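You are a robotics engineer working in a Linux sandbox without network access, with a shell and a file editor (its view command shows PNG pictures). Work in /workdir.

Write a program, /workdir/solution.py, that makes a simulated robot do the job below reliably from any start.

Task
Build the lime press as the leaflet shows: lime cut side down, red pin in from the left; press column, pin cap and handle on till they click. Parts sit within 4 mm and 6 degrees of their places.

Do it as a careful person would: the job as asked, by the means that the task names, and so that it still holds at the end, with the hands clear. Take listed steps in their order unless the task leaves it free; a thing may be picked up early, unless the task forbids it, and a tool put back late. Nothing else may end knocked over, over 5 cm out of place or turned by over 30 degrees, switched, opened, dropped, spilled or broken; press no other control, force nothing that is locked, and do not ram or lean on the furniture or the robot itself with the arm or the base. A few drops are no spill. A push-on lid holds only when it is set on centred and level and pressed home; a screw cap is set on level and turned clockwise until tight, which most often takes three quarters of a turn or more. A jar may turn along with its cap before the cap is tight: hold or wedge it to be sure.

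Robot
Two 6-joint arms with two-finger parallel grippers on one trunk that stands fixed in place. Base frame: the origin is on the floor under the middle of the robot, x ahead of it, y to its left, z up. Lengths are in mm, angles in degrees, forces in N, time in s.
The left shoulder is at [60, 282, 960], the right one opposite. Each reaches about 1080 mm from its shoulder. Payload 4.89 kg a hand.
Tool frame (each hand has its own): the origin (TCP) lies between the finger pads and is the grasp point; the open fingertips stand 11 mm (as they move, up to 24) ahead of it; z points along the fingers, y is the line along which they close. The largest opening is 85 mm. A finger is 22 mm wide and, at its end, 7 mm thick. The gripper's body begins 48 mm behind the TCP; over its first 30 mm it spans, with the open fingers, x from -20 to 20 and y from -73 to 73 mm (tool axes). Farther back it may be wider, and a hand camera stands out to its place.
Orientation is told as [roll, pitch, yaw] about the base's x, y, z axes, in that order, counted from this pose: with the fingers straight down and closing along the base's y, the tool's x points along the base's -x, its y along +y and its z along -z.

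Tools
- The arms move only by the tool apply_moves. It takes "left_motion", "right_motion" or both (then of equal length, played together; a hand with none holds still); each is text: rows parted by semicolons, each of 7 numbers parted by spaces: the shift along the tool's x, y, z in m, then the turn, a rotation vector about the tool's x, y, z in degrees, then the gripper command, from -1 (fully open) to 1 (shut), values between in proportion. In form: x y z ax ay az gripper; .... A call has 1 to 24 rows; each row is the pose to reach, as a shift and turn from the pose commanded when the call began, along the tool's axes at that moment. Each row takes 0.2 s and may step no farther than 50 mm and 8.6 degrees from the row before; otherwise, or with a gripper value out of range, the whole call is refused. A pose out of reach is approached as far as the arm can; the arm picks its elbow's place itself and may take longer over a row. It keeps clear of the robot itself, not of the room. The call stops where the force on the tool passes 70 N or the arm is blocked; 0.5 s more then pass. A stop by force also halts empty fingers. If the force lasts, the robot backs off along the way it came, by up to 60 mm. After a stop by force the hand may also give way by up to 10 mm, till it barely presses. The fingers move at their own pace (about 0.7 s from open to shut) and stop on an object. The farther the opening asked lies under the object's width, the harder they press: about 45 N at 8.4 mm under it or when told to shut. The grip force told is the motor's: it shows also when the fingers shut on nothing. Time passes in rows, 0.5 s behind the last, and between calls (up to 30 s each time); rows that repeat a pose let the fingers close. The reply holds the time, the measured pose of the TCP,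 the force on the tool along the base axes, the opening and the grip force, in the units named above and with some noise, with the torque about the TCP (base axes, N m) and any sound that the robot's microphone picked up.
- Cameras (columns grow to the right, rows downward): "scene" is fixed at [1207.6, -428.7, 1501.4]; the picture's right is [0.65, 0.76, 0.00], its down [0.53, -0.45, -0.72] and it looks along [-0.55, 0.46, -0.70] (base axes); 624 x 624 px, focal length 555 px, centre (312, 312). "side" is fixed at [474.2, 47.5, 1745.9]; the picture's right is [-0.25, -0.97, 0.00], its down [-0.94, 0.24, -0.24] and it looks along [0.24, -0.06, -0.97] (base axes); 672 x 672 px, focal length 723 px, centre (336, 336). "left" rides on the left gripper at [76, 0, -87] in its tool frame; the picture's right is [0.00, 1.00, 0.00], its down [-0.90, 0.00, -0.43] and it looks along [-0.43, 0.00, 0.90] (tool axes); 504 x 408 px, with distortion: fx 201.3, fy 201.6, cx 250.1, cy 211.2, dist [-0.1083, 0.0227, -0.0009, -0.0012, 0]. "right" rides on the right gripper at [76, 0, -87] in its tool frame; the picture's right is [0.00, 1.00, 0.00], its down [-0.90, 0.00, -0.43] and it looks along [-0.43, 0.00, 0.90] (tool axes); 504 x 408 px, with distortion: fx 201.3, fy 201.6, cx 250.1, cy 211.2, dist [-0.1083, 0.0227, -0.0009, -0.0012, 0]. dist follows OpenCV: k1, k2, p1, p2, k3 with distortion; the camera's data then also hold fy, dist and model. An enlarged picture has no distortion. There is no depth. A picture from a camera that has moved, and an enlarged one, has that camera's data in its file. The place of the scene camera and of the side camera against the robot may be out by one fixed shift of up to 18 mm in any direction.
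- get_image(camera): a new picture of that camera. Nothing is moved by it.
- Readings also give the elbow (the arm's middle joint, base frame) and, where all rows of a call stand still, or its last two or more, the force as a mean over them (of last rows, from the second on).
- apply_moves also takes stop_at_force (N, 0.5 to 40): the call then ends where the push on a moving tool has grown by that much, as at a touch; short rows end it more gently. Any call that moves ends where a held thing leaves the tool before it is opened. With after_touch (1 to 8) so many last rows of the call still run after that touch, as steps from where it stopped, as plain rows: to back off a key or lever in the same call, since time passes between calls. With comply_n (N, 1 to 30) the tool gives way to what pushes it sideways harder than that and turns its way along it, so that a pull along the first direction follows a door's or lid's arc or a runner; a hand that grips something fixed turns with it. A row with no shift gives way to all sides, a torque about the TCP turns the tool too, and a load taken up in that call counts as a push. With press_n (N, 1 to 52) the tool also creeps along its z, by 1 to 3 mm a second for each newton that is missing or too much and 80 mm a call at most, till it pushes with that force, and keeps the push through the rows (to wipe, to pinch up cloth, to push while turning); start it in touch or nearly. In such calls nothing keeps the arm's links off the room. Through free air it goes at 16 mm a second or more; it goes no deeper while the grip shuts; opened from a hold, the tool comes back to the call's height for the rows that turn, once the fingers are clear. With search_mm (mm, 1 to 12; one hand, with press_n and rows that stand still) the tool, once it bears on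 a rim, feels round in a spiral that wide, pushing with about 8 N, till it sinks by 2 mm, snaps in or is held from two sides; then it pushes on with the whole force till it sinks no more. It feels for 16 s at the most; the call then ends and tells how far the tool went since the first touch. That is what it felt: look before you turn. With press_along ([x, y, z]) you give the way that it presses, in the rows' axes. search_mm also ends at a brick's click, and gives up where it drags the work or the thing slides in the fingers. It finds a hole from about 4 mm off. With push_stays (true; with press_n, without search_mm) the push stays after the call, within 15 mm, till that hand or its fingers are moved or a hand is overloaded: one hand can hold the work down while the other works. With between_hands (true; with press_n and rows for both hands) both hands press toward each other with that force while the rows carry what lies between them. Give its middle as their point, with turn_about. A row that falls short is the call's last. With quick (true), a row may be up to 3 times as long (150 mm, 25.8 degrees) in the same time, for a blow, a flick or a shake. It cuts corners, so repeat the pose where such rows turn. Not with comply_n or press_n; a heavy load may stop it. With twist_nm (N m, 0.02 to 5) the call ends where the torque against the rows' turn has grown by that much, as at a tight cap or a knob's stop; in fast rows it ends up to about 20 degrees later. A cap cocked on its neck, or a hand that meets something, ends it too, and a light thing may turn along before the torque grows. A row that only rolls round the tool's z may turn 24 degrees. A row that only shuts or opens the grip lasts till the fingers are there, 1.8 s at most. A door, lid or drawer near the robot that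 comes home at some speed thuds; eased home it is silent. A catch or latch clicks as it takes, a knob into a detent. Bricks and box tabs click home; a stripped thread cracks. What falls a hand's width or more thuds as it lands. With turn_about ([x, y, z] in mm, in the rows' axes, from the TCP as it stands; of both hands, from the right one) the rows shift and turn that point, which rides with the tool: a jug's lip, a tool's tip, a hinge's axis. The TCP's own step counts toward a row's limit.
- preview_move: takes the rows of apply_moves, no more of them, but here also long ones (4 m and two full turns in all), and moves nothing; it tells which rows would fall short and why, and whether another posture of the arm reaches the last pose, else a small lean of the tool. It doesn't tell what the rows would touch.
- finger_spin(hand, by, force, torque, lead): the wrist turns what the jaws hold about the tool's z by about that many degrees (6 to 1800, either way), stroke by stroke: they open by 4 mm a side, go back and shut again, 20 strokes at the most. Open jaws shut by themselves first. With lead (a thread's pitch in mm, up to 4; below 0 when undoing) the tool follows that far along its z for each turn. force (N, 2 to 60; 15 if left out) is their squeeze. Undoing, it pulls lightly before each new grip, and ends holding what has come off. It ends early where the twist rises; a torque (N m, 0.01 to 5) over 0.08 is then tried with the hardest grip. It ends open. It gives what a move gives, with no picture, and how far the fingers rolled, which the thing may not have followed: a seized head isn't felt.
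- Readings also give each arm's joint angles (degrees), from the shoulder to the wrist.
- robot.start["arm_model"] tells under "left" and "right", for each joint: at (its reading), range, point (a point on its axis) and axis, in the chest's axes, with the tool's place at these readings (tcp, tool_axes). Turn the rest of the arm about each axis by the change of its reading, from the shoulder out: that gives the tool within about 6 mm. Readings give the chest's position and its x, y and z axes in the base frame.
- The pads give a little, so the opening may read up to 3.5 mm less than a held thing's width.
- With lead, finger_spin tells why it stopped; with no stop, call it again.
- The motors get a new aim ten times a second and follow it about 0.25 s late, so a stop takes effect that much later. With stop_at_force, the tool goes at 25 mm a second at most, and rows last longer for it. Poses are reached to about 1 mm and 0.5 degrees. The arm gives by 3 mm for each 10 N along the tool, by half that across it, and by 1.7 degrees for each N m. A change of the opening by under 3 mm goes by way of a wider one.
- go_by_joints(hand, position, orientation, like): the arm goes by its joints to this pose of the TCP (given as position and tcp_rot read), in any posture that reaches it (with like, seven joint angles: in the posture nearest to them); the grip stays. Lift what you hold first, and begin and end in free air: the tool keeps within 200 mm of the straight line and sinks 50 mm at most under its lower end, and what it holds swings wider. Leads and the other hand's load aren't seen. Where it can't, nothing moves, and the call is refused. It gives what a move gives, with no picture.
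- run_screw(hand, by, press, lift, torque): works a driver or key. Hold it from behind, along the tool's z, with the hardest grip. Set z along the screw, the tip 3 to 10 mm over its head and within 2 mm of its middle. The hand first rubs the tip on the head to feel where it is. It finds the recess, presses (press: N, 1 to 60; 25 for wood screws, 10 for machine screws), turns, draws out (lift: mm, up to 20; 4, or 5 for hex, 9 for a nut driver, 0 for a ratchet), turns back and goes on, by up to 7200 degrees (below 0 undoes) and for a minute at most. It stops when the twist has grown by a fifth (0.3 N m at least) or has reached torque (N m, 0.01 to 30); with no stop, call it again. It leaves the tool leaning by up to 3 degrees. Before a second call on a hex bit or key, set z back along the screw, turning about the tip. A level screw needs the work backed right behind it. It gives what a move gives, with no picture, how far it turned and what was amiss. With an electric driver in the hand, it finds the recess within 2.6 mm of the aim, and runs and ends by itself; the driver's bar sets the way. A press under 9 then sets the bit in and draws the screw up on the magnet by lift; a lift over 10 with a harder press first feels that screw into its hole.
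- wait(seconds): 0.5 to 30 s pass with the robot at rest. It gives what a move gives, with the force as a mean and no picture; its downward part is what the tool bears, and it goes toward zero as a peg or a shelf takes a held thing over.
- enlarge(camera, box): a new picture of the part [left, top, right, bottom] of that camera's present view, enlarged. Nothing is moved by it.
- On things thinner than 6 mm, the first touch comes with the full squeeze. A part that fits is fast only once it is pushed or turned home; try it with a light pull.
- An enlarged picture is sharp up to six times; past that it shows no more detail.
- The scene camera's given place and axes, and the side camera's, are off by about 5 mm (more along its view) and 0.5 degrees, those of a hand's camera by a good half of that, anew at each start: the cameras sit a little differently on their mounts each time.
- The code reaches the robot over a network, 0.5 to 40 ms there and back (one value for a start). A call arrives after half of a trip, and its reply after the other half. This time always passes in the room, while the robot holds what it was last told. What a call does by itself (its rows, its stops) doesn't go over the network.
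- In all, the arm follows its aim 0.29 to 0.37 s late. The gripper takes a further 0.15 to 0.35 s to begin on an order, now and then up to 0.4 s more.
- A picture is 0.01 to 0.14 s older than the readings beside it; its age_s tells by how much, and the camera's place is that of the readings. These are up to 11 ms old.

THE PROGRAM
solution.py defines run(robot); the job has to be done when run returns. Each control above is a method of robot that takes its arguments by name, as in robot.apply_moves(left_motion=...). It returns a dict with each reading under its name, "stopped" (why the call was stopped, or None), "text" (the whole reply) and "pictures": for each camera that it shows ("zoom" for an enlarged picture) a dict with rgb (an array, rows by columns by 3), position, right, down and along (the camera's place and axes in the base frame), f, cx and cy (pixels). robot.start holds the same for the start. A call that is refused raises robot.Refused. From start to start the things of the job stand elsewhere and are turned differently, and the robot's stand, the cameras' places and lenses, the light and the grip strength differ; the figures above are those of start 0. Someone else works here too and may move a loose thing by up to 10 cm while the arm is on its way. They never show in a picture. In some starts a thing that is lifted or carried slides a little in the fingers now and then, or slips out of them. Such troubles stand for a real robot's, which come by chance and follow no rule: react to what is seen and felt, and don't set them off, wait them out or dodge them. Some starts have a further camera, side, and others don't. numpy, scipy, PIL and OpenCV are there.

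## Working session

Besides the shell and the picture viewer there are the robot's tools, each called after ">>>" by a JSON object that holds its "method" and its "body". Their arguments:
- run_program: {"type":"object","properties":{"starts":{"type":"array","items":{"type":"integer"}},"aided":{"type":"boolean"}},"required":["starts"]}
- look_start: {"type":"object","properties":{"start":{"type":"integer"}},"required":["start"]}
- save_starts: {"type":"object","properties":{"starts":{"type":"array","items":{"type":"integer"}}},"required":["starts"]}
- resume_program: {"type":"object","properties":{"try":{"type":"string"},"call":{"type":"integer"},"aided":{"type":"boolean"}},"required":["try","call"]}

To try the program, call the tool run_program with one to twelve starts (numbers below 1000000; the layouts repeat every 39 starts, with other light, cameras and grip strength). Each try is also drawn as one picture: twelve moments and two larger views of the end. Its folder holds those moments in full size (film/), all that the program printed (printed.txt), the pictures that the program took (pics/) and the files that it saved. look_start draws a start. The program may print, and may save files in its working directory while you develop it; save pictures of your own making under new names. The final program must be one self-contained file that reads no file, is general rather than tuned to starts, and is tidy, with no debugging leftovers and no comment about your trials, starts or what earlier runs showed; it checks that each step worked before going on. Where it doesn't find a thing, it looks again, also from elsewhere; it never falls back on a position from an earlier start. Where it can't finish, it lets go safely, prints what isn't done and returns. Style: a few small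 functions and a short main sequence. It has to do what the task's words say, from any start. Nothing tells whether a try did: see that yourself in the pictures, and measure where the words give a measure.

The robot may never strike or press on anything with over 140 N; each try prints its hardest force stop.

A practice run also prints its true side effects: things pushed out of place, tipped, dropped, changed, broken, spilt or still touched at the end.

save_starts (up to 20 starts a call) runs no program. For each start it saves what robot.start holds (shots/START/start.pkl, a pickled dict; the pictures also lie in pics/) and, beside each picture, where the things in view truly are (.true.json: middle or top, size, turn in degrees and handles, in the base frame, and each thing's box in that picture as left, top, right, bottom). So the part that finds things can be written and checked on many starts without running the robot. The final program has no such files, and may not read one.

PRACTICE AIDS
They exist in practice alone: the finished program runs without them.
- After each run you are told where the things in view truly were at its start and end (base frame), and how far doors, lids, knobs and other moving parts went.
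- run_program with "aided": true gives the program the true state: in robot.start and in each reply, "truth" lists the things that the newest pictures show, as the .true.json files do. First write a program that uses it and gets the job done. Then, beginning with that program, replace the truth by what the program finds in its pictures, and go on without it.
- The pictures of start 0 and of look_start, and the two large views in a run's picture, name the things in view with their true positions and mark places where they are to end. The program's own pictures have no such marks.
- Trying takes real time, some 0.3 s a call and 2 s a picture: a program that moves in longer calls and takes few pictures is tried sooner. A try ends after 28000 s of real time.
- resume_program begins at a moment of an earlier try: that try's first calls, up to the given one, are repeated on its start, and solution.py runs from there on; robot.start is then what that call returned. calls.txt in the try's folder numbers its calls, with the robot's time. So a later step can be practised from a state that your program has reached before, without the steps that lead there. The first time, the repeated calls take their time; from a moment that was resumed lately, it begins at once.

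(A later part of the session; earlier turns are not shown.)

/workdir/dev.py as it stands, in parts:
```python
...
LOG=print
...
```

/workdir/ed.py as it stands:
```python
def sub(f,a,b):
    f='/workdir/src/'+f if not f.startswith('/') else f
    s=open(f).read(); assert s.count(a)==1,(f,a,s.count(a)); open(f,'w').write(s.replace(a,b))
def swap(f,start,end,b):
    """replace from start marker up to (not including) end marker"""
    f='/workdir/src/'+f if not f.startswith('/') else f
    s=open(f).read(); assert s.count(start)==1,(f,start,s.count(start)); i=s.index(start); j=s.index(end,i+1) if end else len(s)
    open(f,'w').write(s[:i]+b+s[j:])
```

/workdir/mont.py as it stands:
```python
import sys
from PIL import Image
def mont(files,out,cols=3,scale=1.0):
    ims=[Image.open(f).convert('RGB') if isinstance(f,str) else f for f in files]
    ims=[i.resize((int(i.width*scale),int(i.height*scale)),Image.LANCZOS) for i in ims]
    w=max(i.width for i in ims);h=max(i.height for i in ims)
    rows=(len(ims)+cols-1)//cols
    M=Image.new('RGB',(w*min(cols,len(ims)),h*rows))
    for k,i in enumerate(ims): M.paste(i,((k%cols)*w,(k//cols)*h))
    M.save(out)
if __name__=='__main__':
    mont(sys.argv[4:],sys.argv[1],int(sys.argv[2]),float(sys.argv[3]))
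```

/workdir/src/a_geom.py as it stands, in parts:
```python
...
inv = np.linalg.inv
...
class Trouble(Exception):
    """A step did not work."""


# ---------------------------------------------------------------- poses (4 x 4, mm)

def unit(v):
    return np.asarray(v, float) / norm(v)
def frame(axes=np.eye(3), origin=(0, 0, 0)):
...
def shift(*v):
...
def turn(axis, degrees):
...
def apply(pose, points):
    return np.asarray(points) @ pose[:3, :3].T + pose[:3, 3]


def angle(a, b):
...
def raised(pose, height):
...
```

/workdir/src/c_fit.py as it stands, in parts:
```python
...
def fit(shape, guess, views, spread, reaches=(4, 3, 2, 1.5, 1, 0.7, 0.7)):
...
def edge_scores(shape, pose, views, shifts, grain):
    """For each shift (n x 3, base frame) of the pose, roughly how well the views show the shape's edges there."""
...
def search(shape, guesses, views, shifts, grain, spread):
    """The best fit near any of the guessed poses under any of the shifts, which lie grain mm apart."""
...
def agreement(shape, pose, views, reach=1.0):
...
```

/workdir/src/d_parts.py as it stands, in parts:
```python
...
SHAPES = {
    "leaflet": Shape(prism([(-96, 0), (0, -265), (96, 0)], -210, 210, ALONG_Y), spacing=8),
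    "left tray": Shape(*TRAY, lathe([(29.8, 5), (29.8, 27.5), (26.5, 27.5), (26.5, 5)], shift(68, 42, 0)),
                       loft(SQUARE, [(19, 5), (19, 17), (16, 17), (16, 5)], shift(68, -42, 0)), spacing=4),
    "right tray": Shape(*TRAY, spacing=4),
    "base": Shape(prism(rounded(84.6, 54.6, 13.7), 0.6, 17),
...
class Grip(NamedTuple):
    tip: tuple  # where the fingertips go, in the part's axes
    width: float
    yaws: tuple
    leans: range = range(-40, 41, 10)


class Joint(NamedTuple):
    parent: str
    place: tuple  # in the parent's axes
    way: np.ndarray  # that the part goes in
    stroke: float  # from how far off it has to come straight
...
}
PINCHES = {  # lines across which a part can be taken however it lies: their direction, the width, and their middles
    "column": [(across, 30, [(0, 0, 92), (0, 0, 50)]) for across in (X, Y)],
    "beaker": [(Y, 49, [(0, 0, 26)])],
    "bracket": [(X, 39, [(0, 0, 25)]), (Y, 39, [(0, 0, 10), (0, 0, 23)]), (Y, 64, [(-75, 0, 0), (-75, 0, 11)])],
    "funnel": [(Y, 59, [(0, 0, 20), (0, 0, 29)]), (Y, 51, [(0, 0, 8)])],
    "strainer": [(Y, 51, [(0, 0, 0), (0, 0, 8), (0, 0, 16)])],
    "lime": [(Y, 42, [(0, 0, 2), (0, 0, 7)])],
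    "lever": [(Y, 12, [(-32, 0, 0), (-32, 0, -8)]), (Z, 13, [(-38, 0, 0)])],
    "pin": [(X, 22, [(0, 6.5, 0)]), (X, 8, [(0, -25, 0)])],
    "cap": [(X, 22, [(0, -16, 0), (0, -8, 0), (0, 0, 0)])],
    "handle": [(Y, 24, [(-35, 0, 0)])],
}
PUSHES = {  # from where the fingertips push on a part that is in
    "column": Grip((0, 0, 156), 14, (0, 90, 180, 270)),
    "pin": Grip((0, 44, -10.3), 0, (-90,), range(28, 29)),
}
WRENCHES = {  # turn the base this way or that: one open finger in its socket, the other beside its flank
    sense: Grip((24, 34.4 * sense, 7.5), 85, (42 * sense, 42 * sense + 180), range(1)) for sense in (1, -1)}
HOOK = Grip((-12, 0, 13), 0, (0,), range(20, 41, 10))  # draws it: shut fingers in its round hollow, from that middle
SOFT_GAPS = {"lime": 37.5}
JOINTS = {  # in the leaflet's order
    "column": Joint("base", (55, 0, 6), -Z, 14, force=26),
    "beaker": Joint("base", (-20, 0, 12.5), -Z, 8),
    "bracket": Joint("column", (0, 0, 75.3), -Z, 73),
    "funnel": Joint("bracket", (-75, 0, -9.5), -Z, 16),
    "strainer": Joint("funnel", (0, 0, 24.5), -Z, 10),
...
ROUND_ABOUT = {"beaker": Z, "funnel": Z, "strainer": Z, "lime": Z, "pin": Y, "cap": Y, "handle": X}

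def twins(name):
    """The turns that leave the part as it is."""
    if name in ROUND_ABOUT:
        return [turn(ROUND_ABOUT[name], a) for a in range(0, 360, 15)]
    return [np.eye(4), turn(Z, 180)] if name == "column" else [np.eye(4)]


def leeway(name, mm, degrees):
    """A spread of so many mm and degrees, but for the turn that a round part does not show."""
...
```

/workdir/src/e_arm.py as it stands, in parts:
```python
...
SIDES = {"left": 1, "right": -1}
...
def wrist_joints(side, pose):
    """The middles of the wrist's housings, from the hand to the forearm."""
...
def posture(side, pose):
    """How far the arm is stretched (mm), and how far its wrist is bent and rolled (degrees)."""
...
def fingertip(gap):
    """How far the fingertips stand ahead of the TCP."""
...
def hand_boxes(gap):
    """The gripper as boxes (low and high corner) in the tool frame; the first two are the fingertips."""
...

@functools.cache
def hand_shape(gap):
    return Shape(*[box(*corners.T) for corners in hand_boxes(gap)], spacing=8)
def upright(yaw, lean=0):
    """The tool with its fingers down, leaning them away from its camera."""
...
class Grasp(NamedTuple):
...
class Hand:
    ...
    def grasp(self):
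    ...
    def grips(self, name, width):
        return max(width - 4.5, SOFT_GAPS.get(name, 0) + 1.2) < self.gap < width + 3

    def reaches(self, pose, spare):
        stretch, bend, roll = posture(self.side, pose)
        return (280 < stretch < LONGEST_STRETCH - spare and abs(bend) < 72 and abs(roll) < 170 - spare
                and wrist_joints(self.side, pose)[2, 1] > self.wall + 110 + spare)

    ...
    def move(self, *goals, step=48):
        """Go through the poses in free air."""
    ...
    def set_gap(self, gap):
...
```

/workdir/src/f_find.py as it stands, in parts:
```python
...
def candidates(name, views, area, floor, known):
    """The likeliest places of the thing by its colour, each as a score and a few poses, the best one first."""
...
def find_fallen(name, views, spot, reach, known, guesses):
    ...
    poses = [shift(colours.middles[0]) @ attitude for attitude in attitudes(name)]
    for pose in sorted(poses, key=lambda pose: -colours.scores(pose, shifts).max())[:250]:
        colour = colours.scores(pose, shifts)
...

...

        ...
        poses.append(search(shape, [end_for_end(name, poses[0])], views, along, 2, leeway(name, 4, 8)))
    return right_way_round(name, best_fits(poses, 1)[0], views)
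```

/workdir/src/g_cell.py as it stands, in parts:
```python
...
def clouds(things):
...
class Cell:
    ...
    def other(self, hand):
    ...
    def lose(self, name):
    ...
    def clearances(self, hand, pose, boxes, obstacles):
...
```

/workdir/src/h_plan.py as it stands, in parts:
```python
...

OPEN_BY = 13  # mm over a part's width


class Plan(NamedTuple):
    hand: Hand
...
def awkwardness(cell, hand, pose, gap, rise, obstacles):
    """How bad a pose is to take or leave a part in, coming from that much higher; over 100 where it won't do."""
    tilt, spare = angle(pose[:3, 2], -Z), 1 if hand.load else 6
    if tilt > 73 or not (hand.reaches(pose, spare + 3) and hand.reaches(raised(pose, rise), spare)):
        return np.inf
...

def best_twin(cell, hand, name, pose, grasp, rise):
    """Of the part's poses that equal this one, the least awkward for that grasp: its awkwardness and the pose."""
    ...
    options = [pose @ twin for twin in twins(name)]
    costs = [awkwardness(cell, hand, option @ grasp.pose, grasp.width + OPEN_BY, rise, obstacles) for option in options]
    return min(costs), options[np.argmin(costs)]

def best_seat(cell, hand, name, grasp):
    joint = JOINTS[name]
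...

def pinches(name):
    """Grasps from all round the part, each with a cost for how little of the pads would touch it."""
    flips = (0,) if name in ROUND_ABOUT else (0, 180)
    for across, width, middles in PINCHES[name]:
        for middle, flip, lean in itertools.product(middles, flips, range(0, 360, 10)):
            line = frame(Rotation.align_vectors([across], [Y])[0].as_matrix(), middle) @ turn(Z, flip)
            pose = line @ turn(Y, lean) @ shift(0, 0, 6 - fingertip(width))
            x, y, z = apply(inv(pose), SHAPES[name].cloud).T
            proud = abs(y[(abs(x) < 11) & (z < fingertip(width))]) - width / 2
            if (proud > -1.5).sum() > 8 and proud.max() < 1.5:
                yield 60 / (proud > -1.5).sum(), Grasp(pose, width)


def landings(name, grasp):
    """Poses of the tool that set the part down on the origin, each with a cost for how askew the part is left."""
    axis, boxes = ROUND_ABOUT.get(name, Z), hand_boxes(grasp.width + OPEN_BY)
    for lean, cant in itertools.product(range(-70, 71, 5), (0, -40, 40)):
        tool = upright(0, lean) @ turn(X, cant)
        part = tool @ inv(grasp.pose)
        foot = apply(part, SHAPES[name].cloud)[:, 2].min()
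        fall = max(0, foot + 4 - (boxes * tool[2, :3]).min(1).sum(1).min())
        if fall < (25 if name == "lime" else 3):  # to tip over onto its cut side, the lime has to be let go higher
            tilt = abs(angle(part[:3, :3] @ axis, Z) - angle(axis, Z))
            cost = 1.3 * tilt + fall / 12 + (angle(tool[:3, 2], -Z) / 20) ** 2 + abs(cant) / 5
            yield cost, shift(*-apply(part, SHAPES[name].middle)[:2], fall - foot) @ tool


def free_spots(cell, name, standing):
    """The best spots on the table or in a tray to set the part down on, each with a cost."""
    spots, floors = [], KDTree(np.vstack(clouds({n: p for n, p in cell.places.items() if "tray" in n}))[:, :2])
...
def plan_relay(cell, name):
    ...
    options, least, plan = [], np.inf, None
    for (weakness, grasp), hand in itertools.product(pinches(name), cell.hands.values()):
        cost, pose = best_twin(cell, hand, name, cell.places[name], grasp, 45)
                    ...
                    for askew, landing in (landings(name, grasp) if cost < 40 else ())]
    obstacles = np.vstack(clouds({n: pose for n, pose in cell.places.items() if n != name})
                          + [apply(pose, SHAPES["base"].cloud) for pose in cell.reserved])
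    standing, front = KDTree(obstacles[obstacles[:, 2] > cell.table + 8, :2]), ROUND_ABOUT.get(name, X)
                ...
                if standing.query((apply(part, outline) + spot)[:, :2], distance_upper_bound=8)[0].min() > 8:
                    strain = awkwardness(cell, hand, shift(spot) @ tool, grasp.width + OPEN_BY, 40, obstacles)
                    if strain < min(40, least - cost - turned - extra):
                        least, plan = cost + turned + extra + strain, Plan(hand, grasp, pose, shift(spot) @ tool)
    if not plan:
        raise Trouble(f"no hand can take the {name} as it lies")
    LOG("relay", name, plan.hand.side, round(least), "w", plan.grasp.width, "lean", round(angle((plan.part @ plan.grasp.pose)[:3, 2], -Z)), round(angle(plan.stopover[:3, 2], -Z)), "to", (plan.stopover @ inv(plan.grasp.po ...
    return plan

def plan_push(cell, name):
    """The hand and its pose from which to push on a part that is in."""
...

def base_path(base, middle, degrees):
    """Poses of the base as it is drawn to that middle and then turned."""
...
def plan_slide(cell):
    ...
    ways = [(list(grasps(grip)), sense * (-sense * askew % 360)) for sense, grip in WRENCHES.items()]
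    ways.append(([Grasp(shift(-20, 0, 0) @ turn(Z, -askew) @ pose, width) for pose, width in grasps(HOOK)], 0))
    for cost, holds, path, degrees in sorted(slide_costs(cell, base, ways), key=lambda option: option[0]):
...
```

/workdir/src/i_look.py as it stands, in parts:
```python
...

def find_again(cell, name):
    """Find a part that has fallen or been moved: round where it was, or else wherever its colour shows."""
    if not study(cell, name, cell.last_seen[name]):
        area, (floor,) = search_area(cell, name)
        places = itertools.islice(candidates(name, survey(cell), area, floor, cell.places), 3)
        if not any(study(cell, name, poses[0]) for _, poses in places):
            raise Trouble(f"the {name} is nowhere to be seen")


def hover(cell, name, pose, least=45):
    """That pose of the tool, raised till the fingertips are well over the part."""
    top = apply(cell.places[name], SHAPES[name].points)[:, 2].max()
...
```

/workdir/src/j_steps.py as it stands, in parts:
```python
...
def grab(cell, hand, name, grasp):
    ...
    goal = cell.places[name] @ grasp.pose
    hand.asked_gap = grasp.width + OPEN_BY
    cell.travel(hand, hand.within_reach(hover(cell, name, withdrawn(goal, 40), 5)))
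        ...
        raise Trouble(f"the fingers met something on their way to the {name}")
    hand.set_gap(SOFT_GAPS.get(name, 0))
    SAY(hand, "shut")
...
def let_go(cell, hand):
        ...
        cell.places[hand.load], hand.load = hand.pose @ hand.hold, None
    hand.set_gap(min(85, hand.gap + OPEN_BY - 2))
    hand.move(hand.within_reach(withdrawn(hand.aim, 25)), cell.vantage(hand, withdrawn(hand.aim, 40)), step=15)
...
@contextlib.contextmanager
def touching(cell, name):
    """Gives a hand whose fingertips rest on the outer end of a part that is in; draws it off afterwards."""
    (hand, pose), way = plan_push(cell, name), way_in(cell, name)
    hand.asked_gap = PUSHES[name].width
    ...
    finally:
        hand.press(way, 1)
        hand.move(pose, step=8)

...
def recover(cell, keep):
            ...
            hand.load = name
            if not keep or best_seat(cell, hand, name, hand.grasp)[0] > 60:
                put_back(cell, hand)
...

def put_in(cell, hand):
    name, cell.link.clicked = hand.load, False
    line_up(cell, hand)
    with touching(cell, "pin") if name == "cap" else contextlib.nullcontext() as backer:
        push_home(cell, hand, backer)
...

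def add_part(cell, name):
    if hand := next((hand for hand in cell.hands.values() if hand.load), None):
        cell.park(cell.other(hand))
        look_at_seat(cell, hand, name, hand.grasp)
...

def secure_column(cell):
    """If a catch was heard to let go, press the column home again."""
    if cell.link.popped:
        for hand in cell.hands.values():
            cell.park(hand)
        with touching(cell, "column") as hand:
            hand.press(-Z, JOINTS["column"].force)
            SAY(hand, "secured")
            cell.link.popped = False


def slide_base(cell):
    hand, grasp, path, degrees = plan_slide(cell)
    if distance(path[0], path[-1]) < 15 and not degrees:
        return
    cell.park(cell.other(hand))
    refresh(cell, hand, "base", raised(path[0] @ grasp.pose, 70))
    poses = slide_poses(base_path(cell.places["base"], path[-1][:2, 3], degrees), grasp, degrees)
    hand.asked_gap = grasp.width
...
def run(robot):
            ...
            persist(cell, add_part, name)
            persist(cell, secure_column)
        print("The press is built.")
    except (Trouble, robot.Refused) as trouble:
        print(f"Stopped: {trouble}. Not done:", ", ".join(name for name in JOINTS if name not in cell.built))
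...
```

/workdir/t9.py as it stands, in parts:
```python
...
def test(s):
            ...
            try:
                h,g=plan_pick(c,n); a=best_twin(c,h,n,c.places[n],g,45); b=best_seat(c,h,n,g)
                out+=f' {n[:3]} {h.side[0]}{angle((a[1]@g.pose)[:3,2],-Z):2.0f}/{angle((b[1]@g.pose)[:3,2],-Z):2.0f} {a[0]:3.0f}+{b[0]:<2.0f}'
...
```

```bash
cd /workdir; cat > /tmp/q.py <<'E'
from dev import *
import collections
O=pickle.load(open(sorted(glob.glob('runs/*/prev.pkl'))[-1],'rb'))
C=collections.Counter(re.sub(r'[\d.]+','#',t)[:170] for *_,t in O)
for t,n in C.most_common(12): print(n,t)
E
PYTHONPATH=.:$PYTHONPATH python3 /tmp/q.py
```

```text
250 every row is in reach
2 left hand would fall short: row #, #, # (row #: the arm would meet the robot's body; short by # mm and # degrees; no clear posture reaches the last pose from here; it doe
1 right hand would fall short: row #, #, # (row #: the arm would meet the robot's body; short by # mm and # degrees; no clear posture reaches the last pose from here; it do
1 right hand would fall short: row # (row #: joint # at its end (# is at the shoulder); short by # mm and # degrees; another posture of the arm reaches the last pose)
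1 left hand would fall short: row # (row #: the arm would meet the other arm; short by # mm and # degrees; no clear posture reaches the last pose from here; it does with th
1 left hand would fall short: row #, #, # (row #: the arm would meet the other arm; short by # mm and # degrees; no clear posture reaches the last pose from here; it does w
1 left hand would fall short: row #, # (row #: the arm would meet the robot's body; short by # mm and # degrees; no clear posture reaches the last pose from here; it does w
1 left hand would fall short: row # (row #: the arm would meet the robot's body; short by # mm and # degrees; no clear posture reaches the last pose from here; it does with
1 right hand would fall short: row #, # (row #: the arm would meet the robot's body; short by # mm and # degrees; no clear posture reaches the last pose from here; it does 
```

```bash
cd /workdir; cat > /tmp/q.py <<'E'
from dev import *
O=pickle.load(open(sorted(glob.glob('runs/*/prev.pkl'))[-1],'rb'))
np.set_printoptions(precision=1)
def info(s,p):
    w=wrist_joints(s,p); return f"tcp {p[:3,3].round()} z {p[:3,2].round(2)} post {np.round(posture(s,p))} wrist {w[0].round()} {w[2].round()}"
for s,p,rows,t in O:
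    if 'every row' not in t:
        r=int(re.search(r'row (\d+)',t)[1]); print(s,f'{r}/{len(rows)}',re.search(r'\(row \d+: ([^;]*; [^;]*)',t)[1],'\n    ',info(s,rows[r-1]))
ok=[(s,p) for s,p,rows,t in O if 'every row' in t]
print('min wrist x of ok', sorted((round(wrist_joints(s,p)[:,0].min()),round(SIDES[s]*wrist_joints(s,p)[0,1])) for s,p in ok)[:12])
print('min stretch',sorted(round(posture(s,p)[0]) for s,p in ok)[:8])
print('bend range',np.ptp([posture(s,p)[1] for s,p in ok]))
E
PYTHONPATH=.:$PYTHONPATH python3 /tmp/q.py
```

```text
right 10/12 the arm would meet the robot's body; short by 28.0 mm and 7.0 degrees 
     tcp [520. -54. 932.] z [ 0.7 -0.5 -0.5] post [468. -61. -66.] wrist [ 353.   77. 1046.] [ 376.  -82. 1028.]
right 14/14 joint 6 at its end (1 is at the shoulder); short by 3.0 mm and 24.0 degrees 
     tcp [778.  60. 921.] z [ 0.7  0.  -0.7] post [637. -20. 160.] wrist [ 603.   53. 1088.] [ 604.  -94. 1020.]
left 19/19 the arm would meet the other arm; short by 22.0 mm and 5.0 degrees 
     tcp [549. -98. 893.] z [ 0.4  0.8 -0.5] post [742.  52. -42.] wrist [ 463. -294. 1006.] [ 514. -156. 1071.]
left 12/14 the arm would meet the other arm; short by 26.0 mm and 6.0 degrees 
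     tcp [510.  -3. 980.] z [ 0.3  0.8 -0.5] post [660.  53. 126.] wrist [ 428. -200. 1094.] [ 472.  -57. 1157.]
left 12/13 the arm would meet the robot's body; short by 5.0 mm and 1.0 degrees 
     tcp [637. -73. 942.] z [ 0.7  0.6 -0.5] post [644.  61. -91.] wrist [ 471. -207. 1057.] [ 495.  -48. 1042.]
left 12/14 the arm would meet the robot's body; short by 19.0 mm and 6.0 degrees 
     tcp [598. 375. 954.] z [ 0.1  0.9 -0.5] post [464.  61.  83.] wrist [ 563.  166. 1071.] [ 494.  312. 1081.]
left 14/14 the arm would meet the robot's body; short by 42.0 mm and 8.0 degrees 
     tcp [858.  69. 949.] z [ 0.7  0.6 -0.4] post [713.  59.  47.] wrist [ 690.  -76. 1047.] [682.  73. 985.]
right 22/23 the arm would meet the robot's body; short by 25.0 mm and 6.0 degrees 
     tcp [636.  56. 859.] z [ 0.7 -0.6 -0.4] post [640. -66.  86.] wrist [475. 208. 955.] [497.  48. 954.]
left 13/15 the arm would meet the robot's body; short by 13.0 mm and 3.0 degrees 
     tcp [570. 182. 850.] z [ 0.6  0.6 -0.5] post [419.  59.  49.] wrist [416.  33. 962.] [408. 189. 922.]
min wrist x of ok [(296, 139), (302, 544), (319, 338), (319, 401), (322, -51), (341, -172), (350, 112), (365, 156), (375, -172), (376, 388), (377, 166), (378, 188)]
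min stretch [286, 299, 313, 326, 338, 346, 357, 358]
bend range 139.462362196559
```

```bash
cd /workdir; cat > /tmp/q.py <<'E'
from dev import *
O=pickle.load(open(sorted(glob.glob('runs/*/prev.pkl'))[-1],'rb'))
st=pickle.load(open(sorted(glob.glob('shots/*/start.pkl'))[0],'rb'))
print({s:[j['range'] for j in (st['arm_model'][s]['joints'] if 'joints' in st['arm_model'][s] else [])] for s in SIDES}, list(st['arm_model']['left'])[:5])
L=[]
for s,p,rows,t in O:
    if 'every row' in t:
        b=max(rows,key=lambda q:posture(s,q)[1]*SIDES[s]); _,bend,roll=posture(s,b)
        if bend*SIDES[s]>50: L.append((round(roll*SIDES[s]),round(bend*SIDES[s])))
    elif 'joint 6' in t: print([round(posture(s,q)[2]) for q in rows],t)
print(sorted(L)); print(sorted(round(posture(s,p)[2]) for s,p,r,t in O if s=='right' and abs(posture(s,p)[2])>140))
V=pickle.load(open('runs/038_start0/views.pkl','rb')); v=V[-1]; print(posture('left',v['hands']['left'][0]))
from t9 import cell_for
c=cell_for(0); c.places.update(v['things']); pl=plan_pick(c,'pin'); print(posture('left',pl.part@pl.grasp.pose))
E
PYTHONPATH=.:$PYTHONPATH python3 /tmp/q.py
```

```text
{'left': [], 'right': []} ['at', 'range', 'point', 'axis', 'slides']
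[6, 18, 30, 41, 53, 65, 77, 89, 101, 112, 124, 136, 148, 160] right hand would fall short: row 14 (row 14: joint 6 at its end (1 is at the shoulder); short by 3.0 mm and 24.0 degrees; another posture of the arm reaches the last pose)
[(-133, 55), (-92, 51), (-81, 52), (-81, 54), (-59, 65), (-50, 52), (-50, 64), (-45, 51), (-37, 53), (29, 57), (35, 57), (42, 57), (116, 61), (128, 53), (144, 55)]
[-157, -154, -153, -151, -151, -150, -146, -142, 142, 143, 145, 147, 148, 149, 151, 153, 157, 160, 160, 161, 162]
(np.float64(763.3709419239309), np.float64(-28.735631925723695), np.float64(-92.17947867543809))
(np.float64(597.5725385254472), np.float64(61.990113920994), np.float64(-95.71904818944444))
```

```bash
cd /workdir; cat > /tmp/p.py <<'E'
from ed import *
sub('a_geom.py','''    """A step did not work."""
''','''    """A step did not work."""


class Lost(Exception):
    """A part is not to be found, so the job cannot be finished."""
''')
sub('e_arm.py','abs(bend) < 72 and abs(roll) < 170 - spare\n                and wrist','-72 < SIDES[self.side] * bend < 52\n                and abs(roll) < 170 - spare and wrist')
sub('e_arm.py','''    width: float


class Link''','''    width: float
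    spare: float = 13  # how much wider the fingers open for it

    @property
    def opening(self):
        return self.width + self.spare


class Link''')
sub('h_plan.py','OPEN_BY = 13  # mm over a part\'s width\n\n\n','')
sub('h_plan.py','option @ grasp.pose, grasp.width + OPEN_BY,','option @ grasp.pose, grasp.opening,')
sub('h_plan.py','shift(spot) @ tool, grasp.width + OPEN_BY,','shift(spot) @ tool, grasp.opening,')
sub('h_plan.py','for pose, width in grasps(HOOK)','for pose, width, _ in grasps(HOOK)')
sub('j_steps.py','hand.asked_gap = grasp.width + OPEN_BY','hand.asked_gap = grasp.opening')
sub('j_steps.py','hand.gap + OPEN_BY - 2','hand.gap + 11')
sub('j_steps.py','hand.set_gap(SOFT_GAPS.get(name, 0))','hand.set_gap(SOFT_GAPS.get(name, max(0, grasp.width - 9)))')
sub('e_arm.py','max(width - 4.5, SOFT_GAPS.get(name, 0) + 1.2) < self.gap','max(width - 4.5, SOFT_GAPS.get(name, 0) + 1.2) < self.gap')
swap('d_parts.py','PINCHES = {','PUSHES = {','''PINCHES = {  # lines across which a part can be taken however it lies: their direction, the width, and their middles
    "column": [(across, 30, [(0, 0, 20), (0, 0, 50), (0, 0, 92), (0, 0, 128)]) for across in (X, Y)],
    "beaker": [(Y, 49, [(0, 0, 14), (0, 0, 26), (0, 0, 44)]), (Y, 5, [(0, 22, 47)]), (Z, 52, [(0, 15, 26)])],
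    "bracket": [(X, 39, [(0, 0, 25), (0, 19, 12), (0, -19, 12)]), (Y, 39, [(0, 0, 10), (0, 0, 23), (15, 0, 16)]),
                (Y, 64, [(-75, 0, 0), (-75, 0, 11)]), (Z, 33, [(0, 15, 16.6), (0, -15, 16.6), (15, 0, 16.6)]),
                (Z, 11, [(-75, 28, 5.5), (-75, -28, 5.5), (-103, 0, 5.5)]), (X, 8, [(-103, 0, 3), (-103, 0, 8)])],
    "funnel": [(Y, 59, [(0, 0, 20), (0, 0, 29)]), (Y, 51, [(0, 0, 8)]), (Y, 5, [(0, 26.8, 32)])],
    "strainer": [(Y, 51, [(0, 0, 0), (0, 0, 8), (0, 0, 16)]), (Y, 6, [(0, 22.2, -2), (0, 22.2, 18)]),
                 (Z, 16, [(0, 20, 8)])],
    "lime": [(Y, 42, [(0, 0, 2), (0, 0, 7)]), (Z, 24, [(0, 0, 12)])],
    "lever": [(Y, 12, [(-32, 0, 0), (-32, 0, -8), (0, 0, 0)]), (Z, 13, [(-38, 0, 0)]), (Y, 10, [(-113, 0, 0)]),
              (Z, 10, [(-113, 0, 0)]), (Y, 42, [(-75.4, 0, -12)])],
    "pin": [(X, 22, [(0, 6.5, 0)]), (X, 8, [(0, -15, 0), (0, -30, 0)])],
    "cap": [(X, 22, [(0, -16, 0), (0, -8, 0), (0, 0, 0)]), (Y, 16, [(0, -8, 0)])],
    "handle": [(Y, 24, [(-12, 0, 0), (-35, 0, 0), (-58, 0, 0)]), (X, 69, [(-34.5, 0, 0)])],
}
''')
swap('h_plan.py','def pinches(name)','def free_spots','''def pinches(name):
    """Grasps from all round the part, each with a cost for how little of the pads would touch it."""
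    flips = (0,) if name in ROUND_ABOUT else (0, 180)
    for across, width, middles in PINCHES[name]:
        for middle, flip, lean in itertools.product(middles, flips, range(0, 360, 10)):
            line = frame(Rotation.align_vectors([across], [Y])[0].as_matrix(), middle) @ turn(Z, flip)
            pose = line @ turn(Y, lean) @ shift(0, 0, 6 - fingertip(width))
            x, y, z = apply(inv(pose), SHAPES[name].cloud).T
            proud = abs(y[(abs(x) < 11) & (abs(y) < width / 2 + 10) & (z < fingertip(width))]) - width / 2
            if (proud > -1.5).sum() > 5 and proud.max() < 1.5:
                yield 60 / (proud > -1.5).sum() + 10 * (width < 8), Grasp(pose, width)


LEANING = np.array([upright(0, lean) @ turn(X, cant) for lean in range(-70, 71, 5) for cant in (0, -40, 40)])


def landings(name, grasp):
    """Poses of the tool that set the part down on the origin, each with a cost for how askew the part is left."""
    axis, parts, ups = ROUND_ABOUT.get(name, Z), LEANING @ inv(grasp.pose), LEANING[:, 2, :3]
    feet = (SHAPES[name].points[::4] @ parts[:, 2, :3].T).min(0) + parts[:, 2, 3]
    falls = np.maximum(0, feet + 4 - (hand_boxes(grasp.opening) * ups[:, None, None]).min(2).sum(2).min(1))
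    tilts = abs(np.degrees(np.arccos((parts[:, 2, :3] @ axis).clip(-1, 1))) - angle(axis, Z))
    costs = 1.3 * tilts + falls / 12 + 8 * np.arccos(-ups[:, 2]) ** 2 + 12 * abs(ups[:, 1])
    costs[falls > (25 if name == "lime" else 3)] = np.inf  # to tip over onto its cut side, the lime has to fall a little
    return [(costs[i], shift(*-apply(parts[i], SHAPES[name].middle)[:2], falls[i] - feet[i]) @ LEANING[i])
            for i in np.argsort(costs)[:5]]


''')
swap('h_plan.py','''    for (weakness, grasp), hand in''','''    obstacles = np.vstack(clouds({n: pose for n, pose in cell.places.items() if n != name})
                          +''','''    everything = np.vstack(clouds(cell.places))
    for spare in (13, 6):
        for (weakness, grasp), hand in itertools.product(pinches(name), cell.hands.values()):
            cost, pose = best_twin(cell, hand, name, cell.places[name], grasp._replace(spare=spare), 45, everything)
            options += [(cost + weakness + askew, Plan(hand, grasp._replace(spare=spare), pose, landing))
                        for askew, landing in (landings(name, grasp) if cost < 40 else ())]
        if options:
            break
''')
swap('h_plan.py','def best_twin','def best_seat','''def best_twin(cell, hand, name, pose, grasp, rise, obstacles=None):
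    """Of the part's poses that equal this one, the least awkward for that grasp: its awkwardness and the pose."""
    obstacles = np.vstack(clouds({**cell.places, name: pose})) if obstacles is None else obstacles
    options = [pose @ twin for twin in twins(name)]
    costs = [awkwardness(cell, hand, option @ grasp.pose, grasp.opening, rise, obstacles) for option in options]
    return min(costs), options[np.argmin(costs)]


''')
sub('h_plan.py','''    tilt, spare = angle(pose[:3, 2], -Z), 1 if hand.load else 6
    if tilt > 73 or''','''    tilt, spare = np.degrees(np.arccos(np.clip(-pose[2, 2], -1, 1))), 1 if hand.load else 6
    if tilt > 73 or''')
sub('d_parts.py','def twins(name):','@functools.cache\ndef twins(name):')
sub('h_plan.py','''    if not plan:
        raise Trouble(f"no hand can take the {name} as it lies")''','''    if not plan:
        cell.lose(name)
        raise Trouble(f"no hand can take the {name} as it lies")''')
swap('h_plan.py','def plan_push','def base_path','''def plan_push(cell, name, place):
    """The hand and its pose from which to push on a part that is in."""
    options = [(*best_twin(cell, hand, name, place, grasp, 15), hand, grasp)
               for hand, grasp in itertools.product(hands_for(cell, name), grasps(PUSHES[name]))]
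    cost, pose, hand, grasp = min(options, key=lambda option: option[0])
    if cost > 100:
        raise Trouble(f"no hand can push on the {name}")
    return hand, pose @ grasp.pose


''')
sub('j_steps.py','def touching(cell, name):','def touching(cell, name, place):')
sub('j_steps.py','plan_push(cell, name), way_in','plan_push(cell, name, place), way_in')
sub('j_steps.py','touching(cell, "pin") if','touching(cell, "pin", seat(cell, "pin")) if')
sub('j_steps.py','''        hand.press(way, 1)
        hand.move(pose, step=8)''','''        hand.press(way, 1)
        hand.move(shift(-10 * way) @ hand.aim, step=8)''')
swap('j_steps.py','def secure_column','def slide_base','')
sub('j_steps.py','''def put_in(cell, hand):''','''def secure_column(cell):
    """If a catch was heard to let go, draw the column upright by its top and press it home again."""
    if cell.link.popped:
        home, top = seat(cell, "column"), (0, 0, 144)
        hand, pose = plan_push(cell, "column", home)
        cell.park(cell.other(hand))
        leaning = in_joint(cell, "column", cell.two_views(hand, "column", raised(pose, 20)))
        lean = (apply(leaning, top) - apply(home, top)) * (1, 1, 0)
        LOG("lean", lean)
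        with touching(cell, "column", shift(lean) @ home) as hand:
            hand.press(-Z, 4)
            hand.move(shift(-lean) @ hand.aim, step=2)
            hand.press(-Z, JOINTS["column"].force)
            SAY(hand, "secured")
            cell.link.popped = False


def put_in(cell, hand):''')
sub('j_steps.py','''def add_part(cell, name):
''','''def add_part(cell, name):
    secure_column(cell)
''')
sub('j_steps.py','''            if not keep or best_seat''','''            if not keep or cell.link.popped or best_seat''')
sub('j_steps.py','''            persist(cell, secure_column)
''','''        persist(cell, secure_column)
''')
sub('j_steps.py','except (Trouble, robot.Refused)','except (Trouble, Lost, robot.Refused)')
swap('i_look.py','def find_again','def hover','''def find_again(cell, name):
    """Find a part that has fallen or been moved: round where it was, or else wherever its colour shows."""
    if not study(cell, name, cell.last_seen[name]):
        area, (floor,) = search_area(cell, name)
        places = (place for _ in range(2)
                  for place in itertools.islice(candidates(name, survey(cell), area, floor, cell.places), 2))
        if not any(study(cell, name, poses[0]) for _, poses in places):
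            raise Lost(f"the {name} is nowhere to be seen")


''')
swap('f_find.py','''    for pose in sorted(poses, key=lambda pose: -colours''','''    if name in ROUND_ABOUT:
        along''','''    for pose in sorted(poses, key=lambda pose: -colours.scores(pose, shifts).max())[:200]:
        colour = colours.scores(pose, shifts)
        best = np.argsort(-colour)[:300]
        near = shifts[best] - shifts[best[0]]
        scores = edge_scores(shape, shift(shifts[best[0]]) @ pose, views[::2], near, colours.grain) * colour[best] ** 0.5
        likely.append((scores.max(), shift(shifts[best[scores.argmax()]]) @ pose))

    def merit(pose):
        over_table = apply(pose, shape.points)[:, 2].min() > spot[2] - 4
        return over_table * agreement(shape, pose, views, 1.5) ** 2 * (0.1 + colours.scores(pose)[0])

    def best_fits(poses, views, keep):
        fits = [fit(shape, pose, views, leeway(name, 6, 15), (6, 5, 4, 3, 3, 2, 2, 1.5, 1, 1)) for pose in poses]
        return sorted(fits, key=merit, reverse=True)[:keep]

    poses = best_fits(guesses + [pose for _, pose in sorted(likely, key=lambda pair: -pair[0])[:12]], views[1::2], 4)
''')
sub('f_find.py','best_fits(poses, 1)[0]','best_fits(poses, views, 1)[0]')
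sub('a_geom.py','''    return np.asarray(points) @ pose[:3, :3].T + pose[:3, 3]''','''    points = np.asarray(points)
    return (points.reshape(-1, 3) @ pose[:3, :3].T + pose[:3, 3]).reshape(points.shape)''')
E
python3 - < /tmp/p.py; grep -n OPEN_BY src/*; cat > /tmp/q.py <<'E'
from t9 import *
import dev; dev.LOG=print
for lay,n in ((6,'strainer'),(15,'bracket')):
    c=cell_for(lay); c.places=pickle.load(open(f'/tmp/pl_{n}.pkl','rb')); t0=time.time()
    try: p=plan_relay(c,n); print(p.grasp.spare,(p.part@p.grasp.pose).round(1)[:3],time.time()-t0)
    except Trouble as e: print(e,time.time()-t0)
E
PYTHONPATH=.:$PYTHONPATH python3 /tmp/q.py; sed -i 's/h,g=plan_pick(c,n); a=best_twin(c,h,n,c.places\[n\],g,45)/h,g,_,_=plan_pick(c,n) or plan_relay(c,n); a=best_twin(c,h,n,c.places[n],g,45)/' t9.py
```

```text
no hand can take the strainer as it lies 31.269999027252197
relay bracket left 87 w 11 lean 2 40 to [830.01 401.46 761.53] up [-0.05  0.77  0.64]
13 [[ -1.    0.1   0.  695.5]
 [  0.1   1.   -0.   81.3]
 [ -0.    0.   -1.  811. ]] 16.773458003997803
```

```bash
cd /workdir; cat > /tmp/q.py <<'E'
from t9 import *
np.set_printoptions(precision=0)
n='strainer'; c=cell_for(6); c.places=pickle.load(open(f'/tmp/pl_{n}.pkl','rb')); obs=np.vstack(clouds(c.places)); R_=[]
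print(sorted({g.width for _,g in pinches(n)}))
for _,g in pinches(n):
  for h in c.hands.values():
    for tw in twins(n):
        p=c.places[n]@tw@g.pose
        if -p[2,2]>0.3:
            st=posture(h.side,raised(p,45))
            if st[0]<830:
                room=c.clearances(h,p,hand_boxes(g.width+6),obs)
                if room.min()>0: R_.append((round(st[0]),np.round(st[1:]),h.side,g.width,p[:3,3],p[:3,2]*100,room[:2].min().round(),room[2:6].min().round(),room[6:].min().round()))
for r in sorted(R_,key=lambda r:r[0])[:8]: print(*r)
print([ (k,v[:3,3]) for k,v in c.places.items()])
E
PYTHONPATH=.:$PYTHONPATH python3 /tmp/q.py
```

```text
[6, 16, 51]
800 [  0. -19.] left 6 [880.  26. 777.] [   3.   -1. -100.] 2.0 16.0 0.0
815 [ -18. -114.] left 51 [870.  12. 770.] [-18. -28. -94.] 0.0 12.0 5.0
825 [ -1. -57.] right 6 [880.  26. 777.] [   3.   -1. -100.] 2.0 16.0 0.0
826 [ 17. 115.] right 51 [870.   4. 770.] [-19.  26. -95.] 1.0 1.0 3.0
826 [ 17. -65.] right 51 [870.   4. 770.] [-19.  26. -95.] 1.0 1.0 3.0
[('base', array([747.,  -6., 740.])), ('leaflet', array([1102.,   67.,  740.])), ('left tray', array([762., 210., 739.])), ('right tray', array([ 761., -180.,  737.])), ('lever', array([ 857., -125.,  761.])), ('lime', array([ 774., -363.,  742.])), ('pin', array([703., 176., 754.])), ('handle', array([ 736., -186.,  758.])), ('cap', array([ 672., -129.,  755.])), ('column', array([804.,  -7., 746.])), ('beaker', array([727.,  -5., 753.])), ('bracket', array([803.,  -8., 822.])), ('funnel', array([728.,  -4., 811.])), ('strainer', array([868.,   7., 740.]))]
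```

```bash
cd /workdir; cat > /tmp/p.py <<'E'
from ed import *
sub('h_plan.py','''                yield 60 / (proud > -1.5).sum() + 10 * (width < 8), Grasp(pose, width)
''','''                for cant in (0,) if width > 7 else (0, -12, 12):  # a rim can be pinched a little askew
                    pose = line @ turn(Y, lean) @ turn(X, cant) @ shift(0, 0, 6 - fingertip(width))
                    yield 60 / (proud > -1.5).sum() + 10 * (width < 7) + abs(cant), Grasp(pose, width)
''')
E
python3 - < /tmp/p.py;  cat > /tmp/q.py <<'E'
from t9 import *
import dev; dev.LOG=print
for lay,n in ((6,'strainer'),):
    c=cell_for(lay); c.places=pickle.load(open(f'/tmp/pl_{n}.pkl','rb')); t0=time.time()
    try: p=plan_relay(c,n); print(p.grasp.spare,(p.part@p.grasp.pose).round(1)[:3],time.time()-t0)
    except Trouble as e: print(e,time.time()-t0)
E
PYTHONPATH=.:$PYTHONPATH python3 /tmp/q.py; python3 t9.py 3 4 5 8 12 19 27 33 30 31 2>&1 | cut -c1-220
```

```text
relay strainer left 49 w 6 lean 12 0 to [701.03 396.5  743.5 ] up [0.   0.21 0.98]
13 [[ -0.9   0.4  -0.1 876.5]
 [  0.4   0.9  -0.2  32. ]
 [ -0.   -0.2  -1.  776. ]] 18.29088306427002
 3  SLIDE r [-20.  -3.] 0 col r 0/ 0   1+1  bea r30/30   4+5  bra l10/10   1+2  fun l40/40   8+115 str r10/10   0+1  lim r30/30   4+3  lev r 0/ 0   4+3  pin l28/31   3+4  cap r28/40   3+8  han r20/25   1+3  23s
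 4  SLIDE r [-100.   -2.] 0 col l40/40   5+4  bea r20/20   1+1  bra l20/20   1+1  fun l13/20   0+1  str r 0/ 0   0+0  lim r 0/ 0   0+1  lev r10/10   0+0  pin l28/28   3+3  cap r28/28   3+2  han r 0/ 0   0+0  20s
 5  NO SLIDE col l20/20   1+3  bea r10/10   0+2  bra l20/20   1+3  fun l10/10   0+0  str r10/10   1+0  lim r10/10   0+1  lev r20/20   1+1  pin l28/28   3+2  cap r28/40   3+5  han r 0/ 0   0+0  25s
 8  NO SLIDE col r20/20   1+1  bea r20/20   1+1  bra l30/30   2+2  fun l11/40   1+4  str r10/10   0+0  lim r10/10   0+1  lev r10/10   0+1  pin l28/31   3+4  cap r28/28   3+3  han r 0/ 0   0+0  30s
12  SLIDE r [-90. -11.] 0 col l20/20   1+1  bea r30/30   3+2  bra l20/20   1+1  fun l39/70   6+12 str r10/10   0+0  lim r 0/ 0   0+1  lev r10/10   0+0  pin l28/28   3+2  cap r28/28   3+2  han r 0/ 0   0+0  13s
19  SLIDE l [-50.   1.] -163 col l10/10   1+1  bea r20/20   1+1  bra l10/10   0+1  fun l27/60   3+9  str r10/10   0+0  lim r20/20   2+2  lev r10/10   1+0  pin l28/28   3+2  cap r28/28   3+2  han r 0/ 0   0+0  14s
27  SLIDE r [-40.  -7.] 0 col r30/30   3+4  bea r20/20   1+1  bra r40/40  11+4  fun r20/20   1+1  str r20/20   1+1  lim r20/20   1+2  lev r20/20   1+4  pin l28/40   3+5  cap r28/40   3+6  han r10/10   0+0  19s
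33  SLIDE r [-50.   0.] 0 col l20/20   1+3  bea r30/30   5+2  bra l20/20   1+3  fun l29/60   6+9  str r 0/ 0   0+0  lim r 0/ 0   0+1  lev r10/10   0+0  pin l28/31   3+3  cap r28/28   3+2  han r 0/ 0   0+0  12s
30  SLIDE r [ 0. -3.] -192 col r 0/ 0   1+1  bea r20/20   1+1  bra l 0/ 0   1+1  fun r 3/30   0+2  str r 0/ 0   0+0  lim r 0/ 0   0+1  lev r 0/ 0   0+0  pin l28/28   3+2  cap r28/28   3+2  han r 0/ 0   0+0  29s
31  SLIDE r [-10.  -5.] -179 col l20/20   1+2  bea r20/20   1+1  bra l20/20   1+2  fun l20/50   3+6  str r 0/ 0   0+0  lim r 0/ 0   0+1  lev r 0/ 0   0+0  pin l28/31   3+3  cap r28/28   3+2  han r 0/ 0   0+0  18s
```

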